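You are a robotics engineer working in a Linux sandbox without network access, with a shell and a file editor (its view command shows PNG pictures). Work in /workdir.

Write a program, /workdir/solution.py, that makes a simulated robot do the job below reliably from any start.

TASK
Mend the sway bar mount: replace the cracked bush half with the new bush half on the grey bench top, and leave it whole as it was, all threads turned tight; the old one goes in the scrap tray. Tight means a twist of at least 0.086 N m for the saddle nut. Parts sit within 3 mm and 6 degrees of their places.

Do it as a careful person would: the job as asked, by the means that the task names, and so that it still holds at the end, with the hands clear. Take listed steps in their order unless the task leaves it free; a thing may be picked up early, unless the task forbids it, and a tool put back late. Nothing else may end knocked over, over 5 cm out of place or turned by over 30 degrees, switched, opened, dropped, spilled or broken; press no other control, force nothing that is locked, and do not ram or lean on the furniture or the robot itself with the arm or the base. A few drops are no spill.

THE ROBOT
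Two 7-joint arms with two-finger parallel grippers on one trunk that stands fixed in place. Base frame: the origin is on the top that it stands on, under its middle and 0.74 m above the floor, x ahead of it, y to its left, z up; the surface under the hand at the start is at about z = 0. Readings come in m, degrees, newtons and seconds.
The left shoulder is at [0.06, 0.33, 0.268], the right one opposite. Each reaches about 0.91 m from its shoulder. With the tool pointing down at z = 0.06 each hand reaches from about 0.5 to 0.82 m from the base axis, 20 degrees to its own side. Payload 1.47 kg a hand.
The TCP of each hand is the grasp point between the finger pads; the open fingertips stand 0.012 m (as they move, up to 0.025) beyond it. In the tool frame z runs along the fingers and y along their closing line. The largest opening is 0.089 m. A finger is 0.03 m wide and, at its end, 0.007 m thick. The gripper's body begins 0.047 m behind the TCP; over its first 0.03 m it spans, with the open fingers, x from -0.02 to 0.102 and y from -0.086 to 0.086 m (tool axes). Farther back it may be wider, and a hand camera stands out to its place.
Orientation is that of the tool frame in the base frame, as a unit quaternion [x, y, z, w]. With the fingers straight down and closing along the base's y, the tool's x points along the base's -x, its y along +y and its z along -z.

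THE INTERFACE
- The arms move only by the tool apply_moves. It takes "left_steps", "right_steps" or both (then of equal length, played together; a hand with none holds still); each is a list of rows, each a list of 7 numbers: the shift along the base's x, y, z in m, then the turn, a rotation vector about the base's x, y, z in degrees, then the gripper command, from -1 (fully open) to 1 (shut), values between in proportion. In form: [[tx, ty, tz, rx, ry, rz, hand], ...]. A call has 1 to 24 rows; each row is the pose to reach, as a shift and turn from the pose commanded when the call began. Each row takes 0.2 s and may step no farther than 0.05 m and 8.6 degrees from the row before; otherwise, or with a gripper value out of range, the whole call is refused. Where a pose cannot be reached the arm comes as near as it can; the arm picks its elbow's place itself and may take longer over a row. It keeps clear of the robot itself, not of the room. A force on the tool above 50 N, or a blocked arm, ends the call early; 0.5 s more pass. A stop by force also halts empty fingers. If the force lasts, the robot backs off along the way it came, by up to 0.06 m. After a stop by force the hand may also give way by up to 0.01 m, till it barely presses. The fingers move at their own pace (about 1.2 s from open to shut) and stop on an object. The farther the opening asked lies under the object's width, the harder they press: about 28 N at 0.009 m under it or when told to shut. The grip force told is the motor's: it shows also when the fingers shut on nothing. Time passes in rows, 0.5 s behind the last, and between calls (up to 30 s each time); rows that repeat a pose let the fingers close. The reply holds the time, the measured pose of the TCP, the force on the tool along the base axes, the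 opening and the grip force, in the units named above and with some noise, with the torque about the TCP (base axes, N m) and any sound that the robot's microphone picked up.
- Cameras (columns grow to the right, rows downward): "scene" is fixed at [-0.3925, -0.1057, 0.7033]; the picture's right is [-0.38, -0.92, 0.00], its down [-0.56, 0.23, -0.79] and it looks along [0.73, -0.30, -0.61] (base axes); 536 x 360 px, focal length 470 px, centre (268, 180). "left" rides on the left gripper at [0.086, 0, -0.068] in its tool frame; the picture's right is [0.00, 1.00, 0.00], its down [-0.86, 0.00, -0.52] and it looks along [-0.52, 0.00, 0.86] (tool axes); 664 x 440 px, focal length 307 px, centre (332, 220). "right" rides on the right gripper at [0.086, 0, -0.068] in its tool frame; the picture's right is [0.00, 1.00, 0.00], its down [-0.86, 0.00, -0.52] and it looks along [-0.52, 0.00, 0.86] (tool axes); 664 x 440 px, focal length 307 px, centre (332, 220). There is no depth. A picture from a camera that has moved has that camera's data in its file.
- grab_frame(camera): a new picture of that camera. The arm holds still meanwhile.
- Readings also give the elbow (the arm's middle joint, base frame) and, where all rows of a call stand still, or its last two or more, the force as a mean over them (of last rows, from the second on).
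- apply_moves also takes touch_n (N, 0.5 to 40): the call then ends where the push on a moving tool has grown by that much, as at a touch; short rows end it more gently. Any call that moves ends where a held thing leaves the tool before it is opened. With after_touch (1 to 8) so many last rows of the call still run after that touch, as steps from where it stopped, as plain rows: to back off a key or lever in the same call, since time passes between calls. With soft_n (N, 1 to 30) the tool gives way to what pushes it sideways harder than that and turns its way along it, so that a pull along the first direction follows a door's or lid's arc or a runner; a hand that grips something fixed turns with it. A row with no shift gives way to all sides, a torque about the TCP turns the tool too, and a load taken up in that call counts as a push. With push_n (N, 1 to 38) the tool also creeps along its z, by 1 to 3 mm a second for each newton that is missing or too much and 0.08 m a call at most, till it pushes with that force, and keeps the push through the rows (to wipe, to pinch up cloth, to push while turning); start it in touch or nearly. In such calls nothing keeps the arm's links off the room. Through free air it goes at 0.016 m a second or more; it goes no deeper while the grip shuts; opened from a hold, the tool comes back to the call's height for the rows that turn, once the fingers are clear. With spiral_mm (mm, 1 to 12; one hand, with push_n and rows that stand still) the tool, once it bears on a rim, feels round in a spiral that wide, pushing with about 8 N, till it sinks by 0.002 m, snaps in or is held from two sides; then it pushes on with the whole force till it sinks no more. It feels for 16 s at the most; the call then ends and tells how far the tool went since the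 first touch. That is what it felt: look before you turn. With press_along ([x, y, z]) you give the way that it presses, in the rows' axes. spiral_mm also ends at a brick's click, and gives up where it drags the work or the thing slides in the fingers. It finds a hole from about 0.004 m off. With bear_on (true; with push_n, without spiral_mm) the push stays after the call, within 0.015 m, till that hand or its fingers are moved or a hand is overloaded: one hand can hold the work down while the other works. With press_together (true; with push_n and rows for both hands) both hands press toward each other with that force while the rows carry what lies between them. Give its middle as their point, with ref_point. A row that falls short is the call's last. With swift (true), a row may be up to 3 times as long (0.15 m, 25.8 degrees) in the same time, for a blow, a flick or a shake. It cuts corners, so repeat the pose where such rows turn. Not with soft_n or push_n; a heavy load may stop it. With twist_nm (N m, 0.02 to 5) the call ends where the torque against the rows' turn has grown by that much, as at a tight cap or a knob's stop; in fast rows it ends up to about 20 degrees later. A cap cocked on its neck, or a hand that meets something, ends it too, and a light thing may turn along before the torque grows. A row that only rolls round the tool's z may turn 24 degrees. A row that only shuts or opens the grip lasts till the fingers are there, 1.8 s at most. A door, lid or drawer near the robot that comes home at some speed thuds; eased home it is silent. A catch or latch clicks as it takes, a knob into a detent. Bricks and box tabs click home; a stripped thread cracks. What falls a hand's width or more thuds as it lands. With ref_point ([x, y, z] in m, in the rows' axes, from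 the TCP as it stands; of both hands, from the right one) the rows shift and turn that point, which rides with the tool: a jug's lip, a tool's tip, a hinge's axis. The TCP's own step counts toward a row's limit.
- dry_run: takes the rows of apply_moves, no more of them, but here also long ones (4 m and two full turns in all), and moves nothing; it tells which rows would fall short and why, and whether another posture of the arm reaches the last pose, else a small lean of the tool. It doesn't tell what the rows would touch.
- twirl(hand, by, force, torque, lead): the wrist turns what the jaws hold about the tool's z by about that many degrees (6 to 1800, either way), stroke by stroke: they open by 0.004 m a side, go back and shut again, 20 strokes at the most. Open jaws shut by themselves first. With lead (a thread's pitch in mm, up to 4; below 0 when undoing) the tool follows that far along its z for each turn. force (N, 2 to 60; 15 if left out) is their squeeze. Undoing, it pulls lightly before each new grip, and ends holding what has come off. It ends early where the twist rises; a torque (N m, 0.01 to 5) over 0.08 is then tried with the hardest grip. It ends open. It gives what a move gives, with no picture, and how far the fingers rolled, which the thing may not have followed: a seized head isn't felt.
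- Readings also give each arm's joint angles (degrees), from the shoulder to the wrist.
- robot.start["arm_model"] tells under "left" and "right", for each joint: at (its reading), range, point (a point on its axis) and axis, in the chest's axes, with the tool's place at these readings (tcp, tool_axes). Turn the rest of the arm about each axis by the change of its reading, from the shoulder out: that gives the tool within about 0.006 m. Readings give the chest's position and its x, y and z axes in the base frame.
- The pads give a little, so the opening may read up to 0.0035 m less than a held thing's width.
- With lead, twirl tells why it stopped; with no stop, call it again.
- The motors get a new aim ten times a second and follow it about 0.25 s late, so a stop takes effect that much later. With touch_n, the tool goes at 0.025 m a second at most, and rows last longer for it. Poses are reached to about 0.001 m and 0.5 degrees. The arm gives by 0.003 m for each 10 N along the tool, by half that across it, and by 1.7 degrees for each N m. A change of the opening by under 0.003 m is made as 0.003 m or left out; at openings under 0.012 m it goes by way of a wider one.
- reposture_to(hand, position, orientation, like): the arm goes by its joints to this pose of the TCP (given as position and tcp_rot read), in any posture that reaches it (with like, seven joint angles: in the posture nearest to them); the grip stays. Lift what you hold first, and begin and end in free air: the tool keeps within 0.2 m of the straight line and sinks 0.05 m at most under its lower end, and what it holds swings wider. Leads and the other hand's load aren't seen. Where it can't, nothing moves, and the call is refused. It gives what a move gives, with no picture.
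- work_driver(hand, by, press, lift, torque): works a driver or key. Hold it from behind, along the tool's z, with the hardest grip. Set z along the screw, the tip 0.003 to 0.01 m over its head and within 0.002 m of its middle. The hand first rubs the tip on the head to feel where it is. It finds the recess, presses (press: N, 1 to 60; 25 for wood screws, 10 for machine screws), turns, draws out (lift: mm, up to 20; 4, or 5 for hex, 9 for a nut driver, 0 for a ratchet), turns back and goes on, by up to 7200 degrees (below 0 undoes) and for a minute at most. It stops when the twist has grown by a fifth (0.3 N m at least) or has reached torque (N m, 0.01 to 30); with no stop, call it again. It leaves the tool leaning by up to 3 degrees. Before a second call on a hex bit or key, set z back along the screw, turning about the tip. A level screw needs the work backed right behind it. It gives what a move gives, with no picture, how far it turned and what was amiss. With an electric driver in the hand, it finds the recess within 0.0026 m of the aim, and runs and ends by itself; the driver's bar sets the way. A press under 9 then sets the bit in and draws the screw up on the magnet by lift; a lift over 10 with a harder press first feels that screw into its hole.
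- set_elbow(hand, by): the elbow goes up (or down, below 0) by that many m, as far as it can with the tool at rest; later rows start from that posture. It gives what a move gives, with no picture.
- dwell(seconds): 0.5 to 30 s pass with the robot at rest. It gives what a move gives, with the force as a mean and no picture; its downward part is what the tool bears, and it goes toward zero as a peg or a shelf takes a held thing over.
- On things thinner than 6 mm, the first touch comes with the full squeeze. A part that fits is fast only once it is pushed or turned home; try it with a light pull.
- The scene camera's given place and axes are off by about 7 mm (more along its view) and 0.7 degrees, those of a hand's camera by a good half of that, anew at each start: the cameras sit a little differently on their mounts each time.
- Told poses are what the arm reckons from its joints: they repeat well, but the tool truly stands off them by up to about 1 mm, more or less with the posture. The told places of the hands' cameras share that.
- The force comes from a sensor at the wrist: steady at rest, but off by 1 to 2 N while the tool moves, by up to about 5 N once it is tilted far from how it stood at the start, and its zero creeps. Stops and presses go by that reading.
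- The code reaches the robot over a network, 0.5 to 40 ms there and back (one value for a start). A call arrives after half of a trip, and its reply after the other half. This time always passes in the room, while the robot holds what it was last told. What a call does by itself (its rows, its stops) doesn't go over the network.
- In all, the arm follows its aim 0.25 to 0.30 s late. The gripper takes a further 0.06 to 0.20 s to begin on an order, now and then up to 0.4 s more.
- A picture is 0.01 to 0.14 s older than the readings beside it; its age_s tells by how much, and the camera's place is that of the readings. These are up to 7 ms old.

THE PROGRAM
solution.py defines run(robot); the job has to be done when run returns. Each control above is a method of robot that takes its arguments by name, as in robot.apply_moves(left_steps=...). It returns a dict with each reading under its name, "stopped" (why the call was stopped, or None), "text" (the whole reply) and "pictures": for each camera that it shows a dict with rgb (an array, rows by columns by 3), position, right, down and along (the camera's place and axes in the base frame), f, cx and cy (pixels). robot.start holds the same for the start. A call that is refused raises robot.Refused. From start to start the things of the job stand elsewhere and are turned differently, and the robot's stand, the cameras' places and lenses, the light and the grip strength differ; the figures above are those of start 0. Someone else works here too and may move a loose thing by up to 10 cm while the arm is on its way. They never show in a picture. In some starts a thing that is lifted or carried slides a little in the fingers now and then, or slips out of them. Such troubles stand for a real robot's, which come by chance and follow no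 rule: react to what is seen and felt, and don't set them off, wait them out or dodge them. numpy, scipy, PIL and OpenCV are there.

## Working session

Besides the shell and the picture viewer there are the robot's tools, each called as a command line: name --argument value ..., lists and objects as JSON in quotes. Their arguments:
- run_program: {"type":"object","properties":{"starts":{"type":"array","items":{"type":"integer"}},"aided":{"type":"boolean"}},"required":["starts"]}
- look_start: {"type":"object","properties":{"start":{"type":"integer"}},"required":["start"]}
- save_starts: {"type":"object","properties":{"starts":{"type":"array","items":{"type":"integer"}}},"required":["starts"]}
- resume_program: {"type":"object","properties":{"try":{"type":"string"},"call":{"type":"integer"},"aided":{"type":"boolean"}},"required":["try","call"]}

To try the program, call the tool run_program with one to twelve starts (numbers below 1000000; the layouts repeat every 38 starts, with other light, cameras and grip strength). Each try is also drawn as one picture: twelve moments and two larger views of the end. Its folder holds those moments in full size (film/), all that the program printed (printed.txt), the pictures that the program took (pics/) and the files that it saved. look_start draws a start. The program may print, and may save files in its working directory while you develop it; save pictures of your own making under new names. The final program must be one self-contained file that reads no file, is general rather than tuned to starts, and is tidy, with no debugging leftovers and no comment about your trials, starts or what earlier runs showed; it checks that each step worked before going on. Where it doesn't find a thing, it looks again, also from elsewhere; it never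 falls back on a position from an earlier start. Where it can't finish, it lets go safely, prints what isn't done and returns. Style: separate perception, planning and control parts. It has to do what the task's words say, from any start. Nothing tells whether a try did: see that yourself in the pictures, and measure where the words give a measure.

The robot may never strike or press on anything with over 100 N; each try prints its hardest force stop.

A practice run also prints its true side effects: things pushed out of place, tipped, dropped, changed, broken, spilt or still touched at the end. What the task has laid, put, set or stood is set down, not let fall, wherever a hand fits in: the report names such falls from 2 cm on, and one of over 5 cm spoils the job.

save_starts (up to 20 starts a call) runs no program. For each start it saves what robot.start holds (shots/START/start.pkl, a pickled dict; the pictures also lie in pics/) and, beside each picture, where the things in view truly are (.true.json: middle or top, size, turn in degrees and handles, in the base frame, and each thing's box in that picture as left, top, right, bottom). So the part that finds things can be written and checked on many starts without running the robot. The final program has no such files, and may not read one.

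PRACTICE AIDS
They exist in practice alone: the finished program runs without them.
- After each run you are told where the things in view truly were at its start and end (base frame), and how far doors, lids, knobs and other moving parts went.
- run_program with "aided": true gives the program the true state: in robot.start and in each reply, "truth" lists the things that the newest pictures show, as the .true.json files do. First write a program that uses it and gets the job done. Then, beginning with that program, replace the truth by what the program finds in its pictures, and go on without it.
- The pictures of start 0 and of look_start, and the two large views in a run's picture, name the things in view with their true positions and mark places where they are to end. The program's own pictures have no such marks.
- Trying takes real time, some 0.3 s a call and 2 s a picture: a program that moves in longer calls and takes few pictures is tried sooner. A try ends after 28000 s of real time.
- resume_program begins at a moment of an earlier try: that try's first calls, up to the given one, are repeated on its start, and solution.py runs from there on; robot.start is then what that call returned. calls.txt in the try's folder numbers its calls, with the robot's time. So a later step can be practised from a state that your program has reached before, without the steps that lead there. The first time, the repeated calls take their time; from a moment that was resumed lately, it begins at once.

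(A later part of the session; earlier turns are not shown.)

```bash
cd /workdir; cat src/h_hand.py
```

```text
# ---------------------------------------------------------------------------- control: handling parts

HARDEST_PULL = 38.0  # N
SEARCH_VIEWS = [  # the hand's height and strain, and how far around to look
    (0.2, 0, 0.13), (0.2, 70, 0.13), (0.2, -70, 0.16), (0.27, 0, 0.22), (0.34, 50, 0.35), (0.34, -50, 0.45)]


class Hand:
    """The working arm's skills: looking, taking, carrying and setting down."""

    def __init__(self, arm, scene):
        self.arm, self.scene = arm, scene
        self.planner = Planner(arm, scene)
        self.hold = self.first_hold = None
        self.missing = None
        self.gape = FULL_OPENING

    def look(self):
        return self.arm.picture(self.scene.camera_error)

    def expect(self, outcome, *wanted):
        if outcome == 'lost' and self.hold and not self.fits(self.hold):
            self.scene.poses[self.hold.name] = self.arm.pose @ self.hold.pose
            self.missing, self.hold = self.hold.name, None
            raise Mishap(f'the {self.missing} left the fingers')
        if outcome not in (wanted or ['done']):
            raise Mishap(f'a move ended as {outcome}')
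        return outcome

    def travel(self, route, step=0.045):
        self.expect(self.arm.follow(thinned([self.arm.aim] + route), step))

    def go_to(self, goal):
        """Brings the empty hand to a pose, or as far above it as the things there ask for."""
        self.arm.asked = FULL_OPENING
        route = self.planner.route_to(goal)
        if route:
            self.travel(route)
        return bool(route)

    def view_over(self, point, z, strain=0.0, lean=0.0):
        yaw = bearing(point - self.arm.column) + self.arm.mirror * (POSTURES[self.arm.posture].yaw + strain)
        return pose_of(at_height(point, z), pointing_down(yaw) @ turned('y', lean))

    def take_posture(self, posture):
        """Changes the arm's posture high up and to the side, where nothing is in the way."""
        point = at_height(self.arm.column + 0.32 * heading(-30 * self.arm.mirror), 0.38)
        if (self.arm.posture != posture or self.arm.is_cramped) and self.go_to(self.view_over(point, 0.38)):
            for stage in (posture, 'plain', posture):
                self.arm.change_posture(stage, point)
                note('posture', stage, self.arm.posture, self.arm.reading('joint angles'))
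                if self.arm.posture == posture:
                    return

    def withdraw(self):
        self.travel(self.planner.free_routes(self.arm.aim)[0][:1], 0.015)

    def locate(self, name):
        """Sees where a thing is: from here if it can, else from above and from farther off."""
        picture = self.look()
        if not self.scene.check(name, [picture]):
            self.search(name, [picture])

    def search(self, name, pictures=()):
        centre = self.scene.middle(name)
        for z, strain, extent in SEARCH_VIEWS:
            if self.go_to(self.view_over(centre, z, strain)):
                pictures = [*pictures[-2:], self.look()]
                if len(pictures) > 1 and self.scene.search(name, pictures, extent):
                    return
        raise Trouble(f'the {name} is nowhere to be seen')

    def two_views(self, point):
        """Pictures of a place from two sides."""
        self.arm.asked = FULL_OPENING
        first = float(np.clip(self.arm.wound, -65, 65))
        pictures = []
        for strain in (first, first - math.copysign(75, first)):
            if self.go_to(self.view_over(point, 0.12, strain)):
                pictures.append(self.look())
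        return pictures

    def measure(self, name):
        """Sees just how a thing sits in the mount."""
        pictures = self.two_views(self.scene.middle(name))
        if len(pictures) < 2 or not self.scene.measure(name, pictures):
            self.locate(name)

    def reach_for(self, name, choose):
        """Grips a part, seen afresh from above, as a planning function chooses. Tells whether there is a way."""
        for _ in range(4):
            self.arm.asked = FULL_OPENING
            plan = choose()
            if not plan:
                self.arm.snags.clear()
                return False
            _, hold, route = plan
            self.travel(route)
            before = self.scene.poses[name]
            self.locate(name)
            shift, turn = misfit(KINDS[name], self.scene.poses[name], before)
            if shift < 0.005 and turn < 6 and np.linalg.norm(difference(self.arm.aim, route[-1])) < 0.01:
                self.close_on(hold.tool_for(nearest_twin(KINDS[name], self.scene.poses[name], before)), hold)
                return True
        raise Mishap(f'the {name} is never where it was')

    def close_on(self, tool, hold):
        upward = unit(UP - tool[:3, 1] * tool[2, 1])
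        above = pose_of(tool[:3, 3] + upward * (self.arm.aim[2, 3] - tool[2, 3]), tool[:3, :3])
        self.arm.asked = self.gape = hold.gape
        self.expect(self.arm.play(filled([self.arm.aim, above], 0.02, 8.0) + [above] * 4))
        self.expect(self.arm.follow([tool], 0.004, touch_n=6), 'done', 'touch')
        if self.arm.aim[2, 3] - tool[2, 3] > 0.003:
            raise Mishap(f'the fingers met something on their way to the {hold.name}')
        self.arm.open_to(0)
        note('grip', hold.name, self.arm.opening, self.arm.reading('finger_force'), self.arm.force, self.arm.wound, 1000 * difference(tool, self.arm.pose)[:3])
        if not self.fits(hold):
            raise Mishap(f'the fingers did not close on the {hold.name} as they should')
        part = tool @ hold.pose
        part[:3, 3] += tool[:3, 1] * (tool[:3, 1] @ (self.arm.pose - tool)[:3, 3])
        self.hold = self.first_hold = hold._replace(
            pose=np.linalg.inv(pose_of(self.arm.pose[:3, 3], tool[:3, :3])) @ part,
            squash=KINDS[hold.name].squash if self.arm.opening < 0.85 * hold.grip.width else 1.0)

    def fits(self, hold):
        """Whether the fingers stand as they should on this part."""
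        return hold.grip.width * KINDS[hold.name].squash - 0.004 < self.arm.opening < 1.12 * hold.grip.width

    def held_shape(self):
        shape, grip = KINDS[self.hold.name].shape, self.hold.grip
        if self.hold.squash == 1:
            return shape
        return shape.squashed(grip.axis, min(self.arm.opening / grip.width, self.hold.squash + 0.03))

    def has_slid(self, picture):
        """Whether the part shows deeper or shallower in the fingers than it was gripped."""
        slack = np.array([0.01, 0.001, 0.01, 0.03, 0.2, 0.03])
        seen = refine(self.held_shape(), picture.tool @ self.hold.pose, [picture], [], slack, picture.tool[:3, :3], 4.0)
        slide = (np.linalg.inv(picture.tool) @ seen.pose - self.first_hold.pose)[2, 3]
        note('slide', 1000 * slide)
        return abs(slide) > 0.0016

    def see_hold(self):
        """Sees how the part lies in the fingers. Gives the picture."""
        if not self.fits(self.hold):
            self.expect('lost')
        hold, picture = self.hold, self.look()
        seen = find_held(self.held_shape(), picture.tool @ hold.pose, picture, self.scene.bodies(hold.name))
        note('held', hold.name, seen, self.arm.opening, 1000 * difference(hold.pose, np.linalg.inv(picture.tool) @ seen.pose))
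        if seen.score > SURE - 0.1:
            self.hold = hold._replace(pose=np.linalg.inv(picture.tool) @ seen.pose)
        self.scene.poses[hold.name] = picture.tool @ self.hold.pose
        return picture

    def carry(self, places_for):
        """Carries the held part to above one of its places. Gives the part's pose there, or None if there is no way."""
        plan = self.planner.delivery(self.hold, places_for(self.hold), self.arm.aim, self.arm.wound)
        if not plan:
            return None
        place, route = plan
        self.lift_to(route[0])
        self.travel(route, 0.02)
        return place @ self.hold.pose

    def lift_to(self, tool):
        """Raises the held part. One that does not come is left where it is."""
        start = self.arm.aim
        if self.expect(self.arm.follow([tool], 0.005, touch_n=HARDEST_PULL), 'done', 'touch', 'blocked') != 'done':
            name = self.hold.name
            self.arm.follow([start], 0.004, touch_n=HARDEST_PULL)
            self.let_go(self.scene.poses[name])
            raise Mishap(f'the {name} is stuck')

    def feel_down(self, tool, beyond, touch=4.0):
        """Lowers the hand onto a pose, and a little beyond, till it touches. Gives how far above the pose it is."""
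        above = raised(tool, max(self.arm.aim[2, 3] - tool[2, 3], 0))
        if np.linalg.norm(difference(self.arm.aim, above) * [1, 1, 1, 0.05, 0.05, 0.05]) > 3e-4:
            self.expect(self.arm.play(filled([self.arm.aim, above], 0.01, 4.0) + [above]))
        outcome = self.expect(self.arm.follow([raised(tool, -beyond)], 0.002, touch_n=touch), 'done', 'touch')
        note('down', outcome, 1000 * difference(tool, self.arm.pose)[:3], self.arm.force)
        return self.arm.pose[2, 3] - tool[2, 3]

    def lower(self, goal, early=0.002):
        """Lowers the held part toward a pose till it bears on something. Gives how far above that pose it is.

        A touch that comes earlier than expected may be a false one, and is tried once more.
        """
        tool = self.hold.tool_for(goal)
        gap = self.feel_down(tool, 0.012)
        if gap > early:
            gap = self.feel_down(tool, 0.012, 6.0)
        if gap < -0.011:
            raise Mishap(f'the {self.hold.name} meets nothing')
        return gap

    def let_go(self, pose):
        """Opens the fingers on a part that rests at about this pose, and gets clear."""
        self.scene.poses[self.hold.name] = pose
        self.hold = None
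        self.arm.open_to(self.gape)
        self.withdraw()

    def set_down_here(self):
        """Lets go of the held part on what is under it."""
        self.arm.follow([pose_of(at_height(self.arm.aim[:3, 3], 0.02), self.arm.aim[:3, :3])], 0.003, touch_n=4)
        self.missing = self.hold.name
        self.let_go(self.arm.pose @ self.hold.pose)

    def set_aside(self):
        """Lays the held part on a free spot of the bench."""
        name, goal = self.hold.name, self.carry(self.planner.on_bench)
        if goal is None:
            self.arm.snags.append(self.arm.aim)
            self.set_down_here()
            raise Mishap(f'there is no way to a free spot for the {name}')
        self.see_hold()
        if self.lower(goal) > 0.008:
            self.arm.snags.append(self.arm.aim)
            raise Mishap('something lies on that spot')
        self.let_go(goal)
        if max(goal[2, :3] @ (rest @ twin)[2] for rest in KINDS[name].rests for twin in KINDS[name].twins) > 0.999:
            self.locate(name)
        else:
            self.search(name)

    def take(self, name, places_for):
        """Takes a part so that it can go to one of its places, if need be by way of the bench or another posture."""
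        for rank in (None, 0, 0, 0, 1, 0, 0, 2, 0, 0):
            if self.hold:
                return
            postures = self.arm.postures_for([self.scene.middle(name), self.scene.middle('stand')])
            self.take_posture(self.arm.posture if rank is None else postures[rank])
            if self.reach_for(name, lambda: self.planner.transfer(name, places_for)):
                return
            if rank is not None and self.reach_for(name, lambda: self.planner.transfer(name, self.planner.on_bench)):
                self.set_aside()
        before = self.scene.middle(name)
        self.search(name)
        if np.linalg.norm(self.scene.middle(name) - before) > 0.01:
            raise Mishap(f'the {name} is not where it was')
        raise Trouble(f'the {name} is out of reach')

    def bring(self, name, places_for):
        """Brings a part to above one of its places. Gives its pose there."""
        self.take(name, places_for)
        goal = self.carry(places_for)
        if goal is None:
            self.set_aside()
            raise Mishap(f'the {name} needs another grip')
        return goal

    def bring_to_seat(self, name):
        """Brings a part to above its seat. Gives its seated pose in the mount's frame."""
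        goal = self.bring(name, self.planner.on_seat)
        return nearest_twin(KINDS[name], SEATS[name], np.linalg.inv(self.scene.poses['stand']) @ goal)

    def aim_at_seat(self, fit):
        """Where the held part has to go to take a pose in the mount, as a fresh picture of both gives it.

        A half that has slid in its shallow grip cannot be aimed well enough, and is laid down for a new grip.
        """
        name, picture = self.hold.name, self.see_hold()
        if self.hold.grip is BY_THE_RIMS and self.has_slid(picture):
            self.set_aside()
            raise Mishap(f'the {name} has slid in the fingers')
        self.scene.realign([picture], name)
        self.scene.poses[name] = picture.tool @ self.hold.pose
        return self.scene.poses['stand'] @ fit

    def recover(self):
        """After a mishap: gets clear, keeps what is still held, and looks for what has fallen."""
        if self.hold and self.fits(self.hold):
            start = self.arm.aim
            self.lift_to(self.planner.laden_routes(start, self.arm.wound, start, self.hold)[0][0])
        else:
            self.hold = None
            self.arm.open_to(max(self.gape, self.arm.asked))
            self.withdraw()
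            name, self.missing = self.missing, None
            if name:
                self.search(name)

    def stand_down(self):
        """Lays down what is held, on a free spot or else on what is under it, and gets clear."""
        for move in (self.set_aside, self.set_down_here):
            with suppress(Mishap, Trouble, self.arm.robot.Refused):
                if self.hold:
                    move()
        with suppress(Mishap, self.arm.robot.Refused):
            self.hold = self.missing = None
            self.recover()
```

```bash
cd /workdir; cat src/a_base.py src/c_parts.py src/ee_scene.py
```

```text
import copy
import itertools
import math
from contextlib import suppress
from functools import partial
from typing import NamedTuple

import cv2
import numpy as np
from scipy import ndimage
from scipy.optimize import least_squares
from scipy.spatial import ConvexHull
from scipy.spatial.transform import Rotation as Rot

UP = np.array([0.0, 0.0, 1.0])
FULL_OPENING = 0.0889


class Mishap(Exception):
    """A step went wrong in a way that a new try may mend."""


class Trouble(Exception):
    """The job cannot go on."""


def wrap(angle, period=360.0):
    return (angle + period / 2) % period - period / 2


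def heading(yaw):
    return np.array([math.cos(math.radians(yaw)), math.sin(math.radians(yaw)), 0.0])


def bearing(vector):
    return math.degrees(math.atan2(vector[1], vector[0]))


def at_height(point, z):
    return np.array([point[0], point[1], z])


def turned(axis, angle):
    return Rot.from_euler(axis, angle, degrees=True).as_matrix()


def pose_of(position, frame=None):
    pose = np.eye(4)
    pose[:3, 3] = position
    if frame is not None:
        pose[:3, :3] = frame
    return pose


def placed(pose, points):
    return np.asarray(points) @ pose[:3, :3].T + pose[:3, 3]


def turn_between(first, second):
    """The rotation vector, in degrees, that takes one pose's or frame's axes to another's."""
    return Rot.from_matrix(second[:3, :3] @ first[:3, :3].T).as_rotvec(degrees=True)


def nudged(pose, step):
    """A pose shifted by step[:3] and turned about its own origin by step[3:] (radians)."""
    return pose_of(pose[:3, 3] + step[:3], Rot.from_rotvec(step[3:]).as_matrix() @ pose[:3, :3])


def levelled(pose):
    """A pose set upright on the bench."""
    return pose_of(at_height(pose[:3, 3], 0), turned('z', bearing(pose[:, 0])))


def pointing_down(yaw):
    """The tool frame with the fingers down and the camera toward this yaw."""
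    x = heading(yaw)
    return np.column_stack([x, np.cross(-UP, x), -UP])


def tip_reach(opening):
    """How far the fingertips stand beyond the TCP."""
    return float(np.interp(opening, [0.0, 0.017, 0.032, 0.044, 0.052, 0.07, FULL_OPENING],
                           [0.0250, 0.0255, 0.0249, 0.0238, 0.0227, 0.0186, 0.0125]))


# ---------------------------------------------------------------------------- the things of the job

STUD_X = 0.066
STUD_TOP = 0.063
SPLIT_Z = 0.0487
PITCH = 0.0015
NUT_FLATS = 0.017
TRAY_FLOOR = 0.004
POST_RADIUS = 0.065


def bush_half(colour):
    """The origin is on the bore's axis, which is y; the bore opens upward."""
    def profile(width, top):
        return mirrored([(width - 0.0068, -0.0287), (width, -0.0219), (width, top), (0.0196, top)]
                        + arc(0.0196, -15, -90, 6))
    flanges = [Prism(profile(0.0324, 0), 'y', (side * 0.0169, side * 0.0219), colour) for side in (-1, 1)]
    return Shape([Prism(profile(0.0291, -0.0002), 'y', (-0.0169, 0.0169), colour)] + flanges, 0.003)


def bar_stub():
    collars = [Prism(hexagon(0.0457), 'y', (side * 0.0239, side * 0.0305)) for side in (-1, 1)]
    return Shape([Prism(circle(0.0188, count=24), 'y', (-0.0619, 0.0619), 'dark', [circle(0.0151)])] + collars, 0.003)


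def saddle_clamp():
    hump = mirrored([(0.0246, 0.0339), (0.0346, 0.0239), (0.0346, 0), (0.0297, 0), (0.0297, 0.022), (0.0227, 0.0291)])
    ears = [Prism(np.add(rectangle(0.0236, 0.016), (side * 0.0582, 0)), 'z', (0, 0.0046), 'brass',
                  [circle(0.0061, (side * STUD_X, 0), 16)]) for side in (-1, 1)]
    return Shape([Prism(hump, 'y', (-0.016, 0.016), 'brass')] + ears, 0.003)


def saddle_nut():
    """The origin is under the flange; two flats face along x."""
    bore = [circle(0.0052, count=16)]
    return Shape([Prism(circle(0.0105), 'z', (0, 0.002), None, bore),
                  Prism(hexagon(NUT_FLATS, 30), 'z', (0.002, 0.0125), None, bore)], 0.0015)


def mount_stand():
    """The bolted plate with its seat and studs; x runs through the studs and y along the bar."""
    block = mirrored([(0.084, 0.005), (0.084, 0.0486), (0.03, 0.0486), (0.03, 0.027), (0.023, 0.02)])
    prisms = [Prism(rectangle(0.1113, 0.0338), 'z', (0, 0.005), 'dark'), Prism(block, 'y', (-0.0158, 0.0158), 'dark')]
    for side in (-1, 1):
        prisms.append(Prism(circle(0.0045, (side * STUD_X, 0), 16), 'z', (0.0486, STUD_TOP), 'brass'))
        for bolt in ((side * 0.1001, -0.0203), (side * 0.1001, 0.0203)):
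            prisms.append(Prism(circle(0.0073, bolt, 16), 'z', (0.005, 0.006)))
            prisms.append(Prism(hexagon(0.01, 30, bolt), 'z', (0.006, 0.0124)))
    stand = Shape(prisms, 0.004)
    towers = [np.add(rectangle(0.027, 0.0243), (side * 0.057, 0.0243)) for side in (-1, 1)]
    stand.pieces[1:2] = [Hull(Prism(part, 'y', (-0.0158, 0.0158)).corners()) for part in towers + [rectangle(0.03, 0.02)]]
    return stand


def scrap_tray():
    """It is seen by its outer outline alone, but is hollow to the hand."""
    def rounded(half_x, half_y, radius=0.012):
        return mirrored(arc(radius, -90, 0, 4, (half_x - radius, radius - half_y))
                        + arc(radius, 0, 90, 4, (half_x - radius, half_y - radius)))
    tray = Shape([Prism(rounded(0.075, 0.06), 'z', (0.0285, 0.03), 'yellow'),
                  Prism(rounded(0.07, 0.055), 'z', (0, 0.0285), 'yellow')], 0.005)
    tray.prisms = [Prism(rectangle(0.065, 0.05), 'z', (0, TRAY_FLOOR - 0.001))]
    for side in (-1, 1):
        tray.prisms.append(Prism(np.add(rectangle(0.002, 0.05), (side * 0.068, 0)), 'z', (0, 0.03)))
        tray.prisms.append(Prism(np.add(rectangle(0.065, 0.002), (0, side * 0.053)), 'z', (0, 0.03)))
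    tray.pieces = [Hull(prism.corners()) for prism in tray.prisms]
    return tray


def leaflet():
    """A wedge whose printed face looks along -y, with the print's grid and its boldest drawings."""
    def patch(x, y, half_x, half_y):
        return np.array(rectangle(half_x, half_y)) + (x, y)
    grid = [patch(x, y, 0.05, 0.066) for x, y in ((-0.15, 0.073), (-0.05, 0.205), (0.05, 0.073), (0.15, 0.205))]
    drawings = [(-0.05, 0.2, 'red'), (0.152, 0.207, 'red'), (-0.158, 0.203, 'dark'), (0.152, 0.062, 'brass')]
    face = Shape([Prism(patch(0, 0.151, 0.21, 0.151), 'z', (-0.002, 0), None, grid)], 0.012)
    marks = Shape([Prism(patch(x, y, 0.02, 0.008), 'z', (0, 0.0005), colour) for x, y, colour in drawings], 0.003)
    back = Shape([Prism([(-0.09, 0), (0.0965, 0), (0.06, 0.26)], 'x', (-0.21, 0.21))], 0.05)
    for unseen in (marks, back):
        unseen.edges, unseen.sharp = unseen.edges[:0], unseen.sharp[:0]
    lean = pose_of((0, -0.0965, 0.002), turned('x', 60))
    return Assembly([(face, lean), (marks, lean), (back, np.eye(4))])


def finger_shape(opening):
    """A little more than the two fingers fill, in the tool's frame."""
    tip, inner = tip_reach(opening) + 0.001, opening / 2 - 0.0005
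    profile = [(inner, tip), (inner + 0.009, tip), (inner + 0.014, tip - 0.031), (inner + 0.03, tip - 0.051),
               (0.076, -0.055), (0.076, -0.07), (inner, -0.07)]
    return Shape([Prism([(side * y, z) for y, z in profile], 'x', (-0.016, 0.016)) for side in (-1, 1)], 0.05)


def finger_ends():
    """The outline of the open fingers' ends, as the hand's camera sees it."""
    inner = FULL_OPENING / 2
    profile = [(inner, -0.06), (inner, 0.0105), (0.0522, 0.0108), (0.0522, -0.005), (0.0531, -0.006), (0.0531, -0.06)]
    ends = Shape([Prism([(side * y, z) for y, z in profile], 'x', (-0.014, 0.015), 'dark') for side in (-1, 1)], 0.001)
    ends.edges = ends.edges[ends.edges[:, 0, 2] > -0.022]
    ends.sharp = np.zeros(len(ends.edges), bool)
    return ends


class Grip(NamedTuple):
    """A way to hold a part, in its own frame."""
    axis: tuple              # the closing line
    width: float
    depth: float             # how far beyond the grip's centre the fingertips go
    tilts: tuple = (0, 180)  # how far from upright the part may lie
    rise: float = 0.0        # how far the grip's centre is over the part's middle
    lean: float = 0.0        # the hand's lean, either way, at which it holds best


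class Kind(NamedTuple):
    shape: Shape
    colour: str
    twins: list       # turns after which it looks the same
    rests: list       # the ways in which it can lie on the bench
    grips: list       # the preferred one first
    squash: float = 1.0  # the share of its width that is left if it gives in a grip
    spin: tuple = (0, 0, 0)  # the axis about which it may turn in its seat


X, Y, Z = np.eye(3)
UPRIGHT, OVERTURNED = np.eye(3), turned('y', 180)
HALF_TURNS = [UPRIGHT, turned('z', 180)]
HALF_RESTS = [UPRIGHT, OVERTURNED, turned('x', 90), turned('y', 90)]
ALONG_BORE, ACROSS_BORE = Grip(Y, 0.0438, 0.012), Grip(X, 0.0582, 0.008)
BY_THE_RIMS = Grip(X, 0.0582, -0.006, (0, 8))  # shallow, to keep the fingers above the seat's walls
BY_THE_COLLARS = Grip(Y, 0.061, -0.0185, lean=30)  # over a corner, where they stand out farthest from the tube
RED_HALF = bush_half('red')
NUT = Kind(saddle_nut(), None, [turned('z', 60 * k) for k in range(6)],
           [UPRIGHT, OVERTURNED, turned('y', 101), turned('y', 95) @ turned('z', 30)],
           [Grip(heading(60 * k), NUT_FLATS, 0.0028, (0, 45)) for k in range(3)]
           + [Grip(heading(30 * k), 0.021, 0.006, (45, 180), -0.005) for k in range(6)], spin=Z)
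KINDS = {
    'stand': Kind(mount_stand(), 'dark', HALF_TURNS, [UPRIGHT], []),
    'tray': Kind(scrap_tray(), 'yellow', HALF_TURNS, [UPRIGHT], []),
    'leaflet': Kind(leaflet(), 'red', [UPRIGHT], [UPRIGHT], []),
    'cracked half': Kind(bush_half('brown'), 'brown', HALF_TURNS, HALF_RESTS, [ALONG_BORE, ACROSS_BORE], 0.7),
    'new half': Kind(RED_HALF, 'red', HALF_TURNS, HALF_RESTS, [BY_THE_RIMS, ACROSS_BORE, ALONG_BORE], 0.7),
    'upper half': Kind(RED_HALF, 'red', HALF_TURNS, HALF_RESTS, [ACROSS_BORE, ALONG_BORE], 0.7),
    'bar': Kind(bar_stub(), 'dark', [flip @ turned('y', 60 * k) for flip in HALF_TURNS for k in range(6)],
                [UPRIGHT], [BY_THE_COLLARS], spin=Y),
    'clamp': Kind(saddle_clamp(), 'brass', HALF_TURNS, [UPRIGHT, turned('x', 90), OVERTURNED],
                  [Grip(X, 0.0692, 0.0068, (0, 45)), Grip(Y, 0.032, 0.0068), Grip(X, 0.0692, 0.0068, (45, 135), 0.008),
                   Grip(Z, 0.0048, 0.0068, (45, 135), 0.0145)]),
    'first nut': NUT,
    'second nut': NUT,
}
SEATS = {
    'stand': np.eye(4),
    'cracked half': pose_of((0, 0, SPLIT_Z)),
    'new half': pose_of((0, 0, SPLIT_Z)),
    'bar': pose_of((0, 0, 0.0481)),
    'upper half': pose_of((0, 0, SPLIT_Z), OVERTURNED),
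    'clamp': pose_of((0, 0, 0.049)),
    'first nut': pose_of((-STUD_X, 0, 0.0537)),
    'second nut': pose_of((STUD_X, 0, 0.0537)),
}
NUTS = ['first nut', 'second nut']
FITTED = [name for name in SEATS if name != 'new half']
LANDMARKS = ['stand', 'cracked half', 'clamp'] + NUTS  # the parts that neither give nor roll once they are seated
WHOLE_MOUNT = Kind(Assembly([(KINDS[name].shape, SEATS[name]) for name in FITTED]), 'brass', HALF_TURNS, [UPRIGHT], [])
FINGER_ENDS = finger_ends()
POST = Shape([Prism(circle(POST_RADIUS, count=12), 'z', (0, 0.03)), Prism(circle(0.048, count=12), 'z', (0.03, 0.12))], 0.05)


def tilt_of(pose):
    return math.degrees(math.acos(np.clip(pose[2, 2], -1, 1)))


def nearest_twin(kind, pose, like):
    """Of the poses in which the thing looks the same, the one turned most like another."""
    twin = max(kind.twins, key=lambda turn: np.trace(like[:3, :3].T @ pose[:3, :3] @ turn))
    return pose @ pose_of((0, 0, 0), twin)


def misfit(kind, pose, goal):
    """How far a thing is from a goal pose, in m and in degrees."""
    pose = nearest_twin(kind, pose, goal)
    shift = placed(pose, kind.shape.middle) - placed(goal, kind.shape.middle)
    turn, spin = turn_between(goal, pose), goal[:3, :3] @ kind.spin
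    return np.linalg.norm(shift), np.linalg.norm(turn - spin * (spin @ turn))
# ---------------------------------------------------------------------------- perception: the scene

class Scene:
    """Where the things are, as last seen or put."""

    def __init__(self, posts):
        self.posts = posts
        self.poses = {}
        self.camera_error = np.eye(4)
        self.finger_views = []

    def bodies(self, *but):
        return [(KINDS[name].shape, pose) for name, pose in self.poses.items() if name not in but]

    def clutter(self, *but):
        return self.bodies(*but) + [(POST, pose_of(post)) for post in self.posts]

    def seat(self, name):
        return self.poses['stand'] @ SEATS[name]

    def middle(self, name):
        return placed(self.poses[name], KINDS[name].shape.middle)

    def is_over_tray(self, point):
        offset = placed(np.linalg.inv(self.poses['tray']), point)
        return abs(offset[0]) < 0.065 and abs(offset[1]) < 0.05

    def lies_in_tray(self, name):
        """Whether a thing lies on the tray's floor, with no part of it over the rim."""
        corners = placed(np.linalg.inv(self.poses['tray']) @ self.poses[name], KINDS[name].shape.corners)
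        return bool((np.abs(corners[:, :2]) < (0.073, 0.058)).all() and corners[:, 2].min() < TRAY_FLOOR + 0.003)

    def off_seat(self, name):
        """The shift (m) and turn (degrees) of a part from its seat, in the mount's axes."""
        kind, seat, axes = KINDS[name], self.seat(name), self.poses['stand'][:3, :3]
        pose = nearest_twin(kind, self.poses[name], seat)
        return (placed(pose, kind.shape.middle) - placed(seat, kind.shape.middle)) @ axes, turn_between(seat, pose) @ axes

    def is_seated(self, name):
        """A part may lie a little low, since the new half gives under the bar's weight. A nut's height is hard to see."""
        shift, turn = self.off_seat(name)
        lean, highest = np.linalg.norm(turn * (1 - np.array(KINDS[name].spin))), 0.003 if name in NUTS else 0.002
        return bool(np.linalg.norm(shift[:2]) < 0.0018 and -0.0036 < shift[2] < highest and lean < 4)

    def is_in_mount(self, name):
        """Whether a part is at its place in the mount, however it is turned."""
        return name in SEATS and bool(np.linalg.norm(self.off_seat(name)[0]) < 0.012)

    def is_on_stud(self, name):
        return name in NUTS and bool(np.linalg.norm((self.poses[name] - self.seat(name))[:2, 3]) < 0.003)

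    def set_mount(self, pose):
        self.poses.update({name: pose @ SEATS[name] for name in FITTED})

    def see_fingers(self, pictures):
        """Sets the camera's error, roughly, from the pictures that show the open fingers best."""
        views = sorted(map(find_fingers, pictures), key=lambda view: -view[1].score)
        self.finger_views = [view for view in views[:2] if view[1].score > SURE]
        self.camera_error = calibrate(self.finger_views, [], np.eye(4), np.eye(4))[1]
        note('fingers', *[seen for _, seen in views], 1000 * difference(np.eye(4), self.camera_error))
        for picture in pictures:
            picture.pose = picture.told @ self.camera_error

    def survey(self, pictures, centre, extent):
        """Looks for the mount and the things around it. Gives the names of those not found."""
        self.poses = {}
        self.see_fingers(pictures)
        places = likely_places(WHOLE_MOUNT, pictures, [], centre, extent, 5)
        mount = best_of(find_lying(WHOLE_MOUNT, pictures, [], places))
        note('mount', mount)
        if mount.score < SURE - 0.05:
            return ['mount']
        self.set_mount(nearest_twin(WHOLE_MOUNT, mount.pose, pose_of((0, 0, 0), turned('z', -90))))
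        self.calibrate(pictures)
        others = ['leaflet', 'tray', 'new half']
        for name in others:
            if name == 'leaflet':
                seen = find_leaflet(pictures, self.poses['stand'], self.bodies())
            else:
                places = likely_places(KINDS[name], pictures, self.clutter(), centre, extent, 4)
                seen = best_of(find_lying(KINDS[name], pictures, self.bodies(), places))
            note(name, seen)
            if seen.score > SURE:
                self.poses[name] = seen.pose
        return [name for name in others if name not in self.poses]

    def calibrate(self, pictures):
        """Sets the mount's pose and the camera's error from close views of the whole mount."""
        others = self.bodies(*FITTED)
        mount, views = self.poses['stand'], []
        for index in 2 * list(range(len(pictures))):
            picture = pictures[index]
            picture.pose = picture.told @ self.camera_error
            seen = find_near(WHOLE_MOUNT, mount, [picture], others, LOOSE, 0.012)
            note('view', seen)
            views = [view for view in views if view[0] is not picture] + [(picture, seen)] * bool(seen.score > SURE)
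            if views:
                mount, self.camera_error = calibrate(self.finger_views, views, mount, self.camera_error)
        self.set_mount(levelled(mount))
        return len(views) >= 3

    def accept(self, name, seen, edges=0.58):
        """Takes a sighting for true if enough of its edges show."""
        good = bool(seen.score > SURE and (seen.edges > edges or name == 'tray'))
        if good:
            self.poses[name] = nearest_twin(KINDS[name], seen.pose, self.poses[name])
        return good

    def check(self, name, pictures):
        """Fits a thing where it is thought to be. Tells whether it is there."""
        if self.is_in_mount(name):
            self.realign(pictures, name)
        others = self.bodies(name)
        if self.is_on_stud(name):
            seen = find_on_stud(self.seat(name), pictures, others)
        else:
            seen = find_near(KINDS[name], self.poses[name], pictures, others, ROLLING if name == 'bar' else LYING)
        note(name, seen)
        return self.accept(name, seen)

    def measure(self, name, pictures):
        """Fits a thing at its seat without taking its height and lean for granted. Tells whether it is there."""
        self.realign(pictures, name)
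        shape, others = KINDS[name].shape, self.bodies(name)
        seen = find_in_space(shape, self.poses[name], pictures, others)
        if seen.edges < CLEAR:
            seen = best_of([seen, find_askew(shape, [self.poses[name]], pictures, others)])
        found = self.accept(name, seen)
        note('measured', name, seen, 1000 * self.off_seat(name)[0], self.off_seat(name)[1])
        return found

    def search(self, name, pictures, extent):
        """Looks for a thing that is not where it was thought to be. Tells whether it is found."""
        kind, others, last = KINDS[name], self.bodies(name), self.poses[name]
        masks = self.clutter(name) if name == 'clamp' else self.clutter(name, 'tray')
        places = likely_places(kind, pictures, masks, self.middle(name), extent, 6)
        if name != 'tray':
            places = [place + TRAY_FLOOR * UP * self.is_over_tray(place) for place in places]
        found = find_lying(kind, pictures, others, places)
        if name in NUTS:
            found.append(find_on_stud(self.seat(name), pictures, others))
        elif name in SEATS:
            found.append(find_near(kind, self.seat(name), pictures, others, ROLLING))
        best = best_possible(kind.shape, found, others)
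        if best.edges < CLEAR and name != 'tray' and len(pictures) > 2:
            guesses = [seen.pose for seen in sorted(found, key=lambda seen: -seen.score)[:3]] + [self.seat(name), last]
            found += [find_askew(kind.shape, [guess], pictures, others) for guess in guesses]
            best = best_possible(kind.shape, found, others)
        note('found ' + name, best)
        return self.accept(name, best, 0.58 if len(pictures) > 2 else CLEAR)

    def realign(self, pictures, but):
        """Moves the mount, as it is known, to where these pictures show it: the arm's error is not alike everywhere."""
        stand, slack = self.poses['stand'], np.array([0.002, 0.002, 3e-4, 0.003, 0.003, 0.005])
        back = np.linalg.inv(stand)
        names = [name for name in LANDMARKS if name != but and self.is_seated(name)]
        whole = Assembly([(KINDS[name].shape, back @ self.poses[name]) for name in names])
        seen = search(whole, [levelled(stand)], pictures, self.bodies(*names), lattice((0.004, 0.004, 0), 0.001), 0.001, slack)
        note('stand', seen, 1000 * difference(stand, seen.pose))
        if seen.score > SURE - 0.1:
            self.poses.update({name: seen.pose @ back @ self.poses[name] for name in SEATS if self.is_in_mount(name)})
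```

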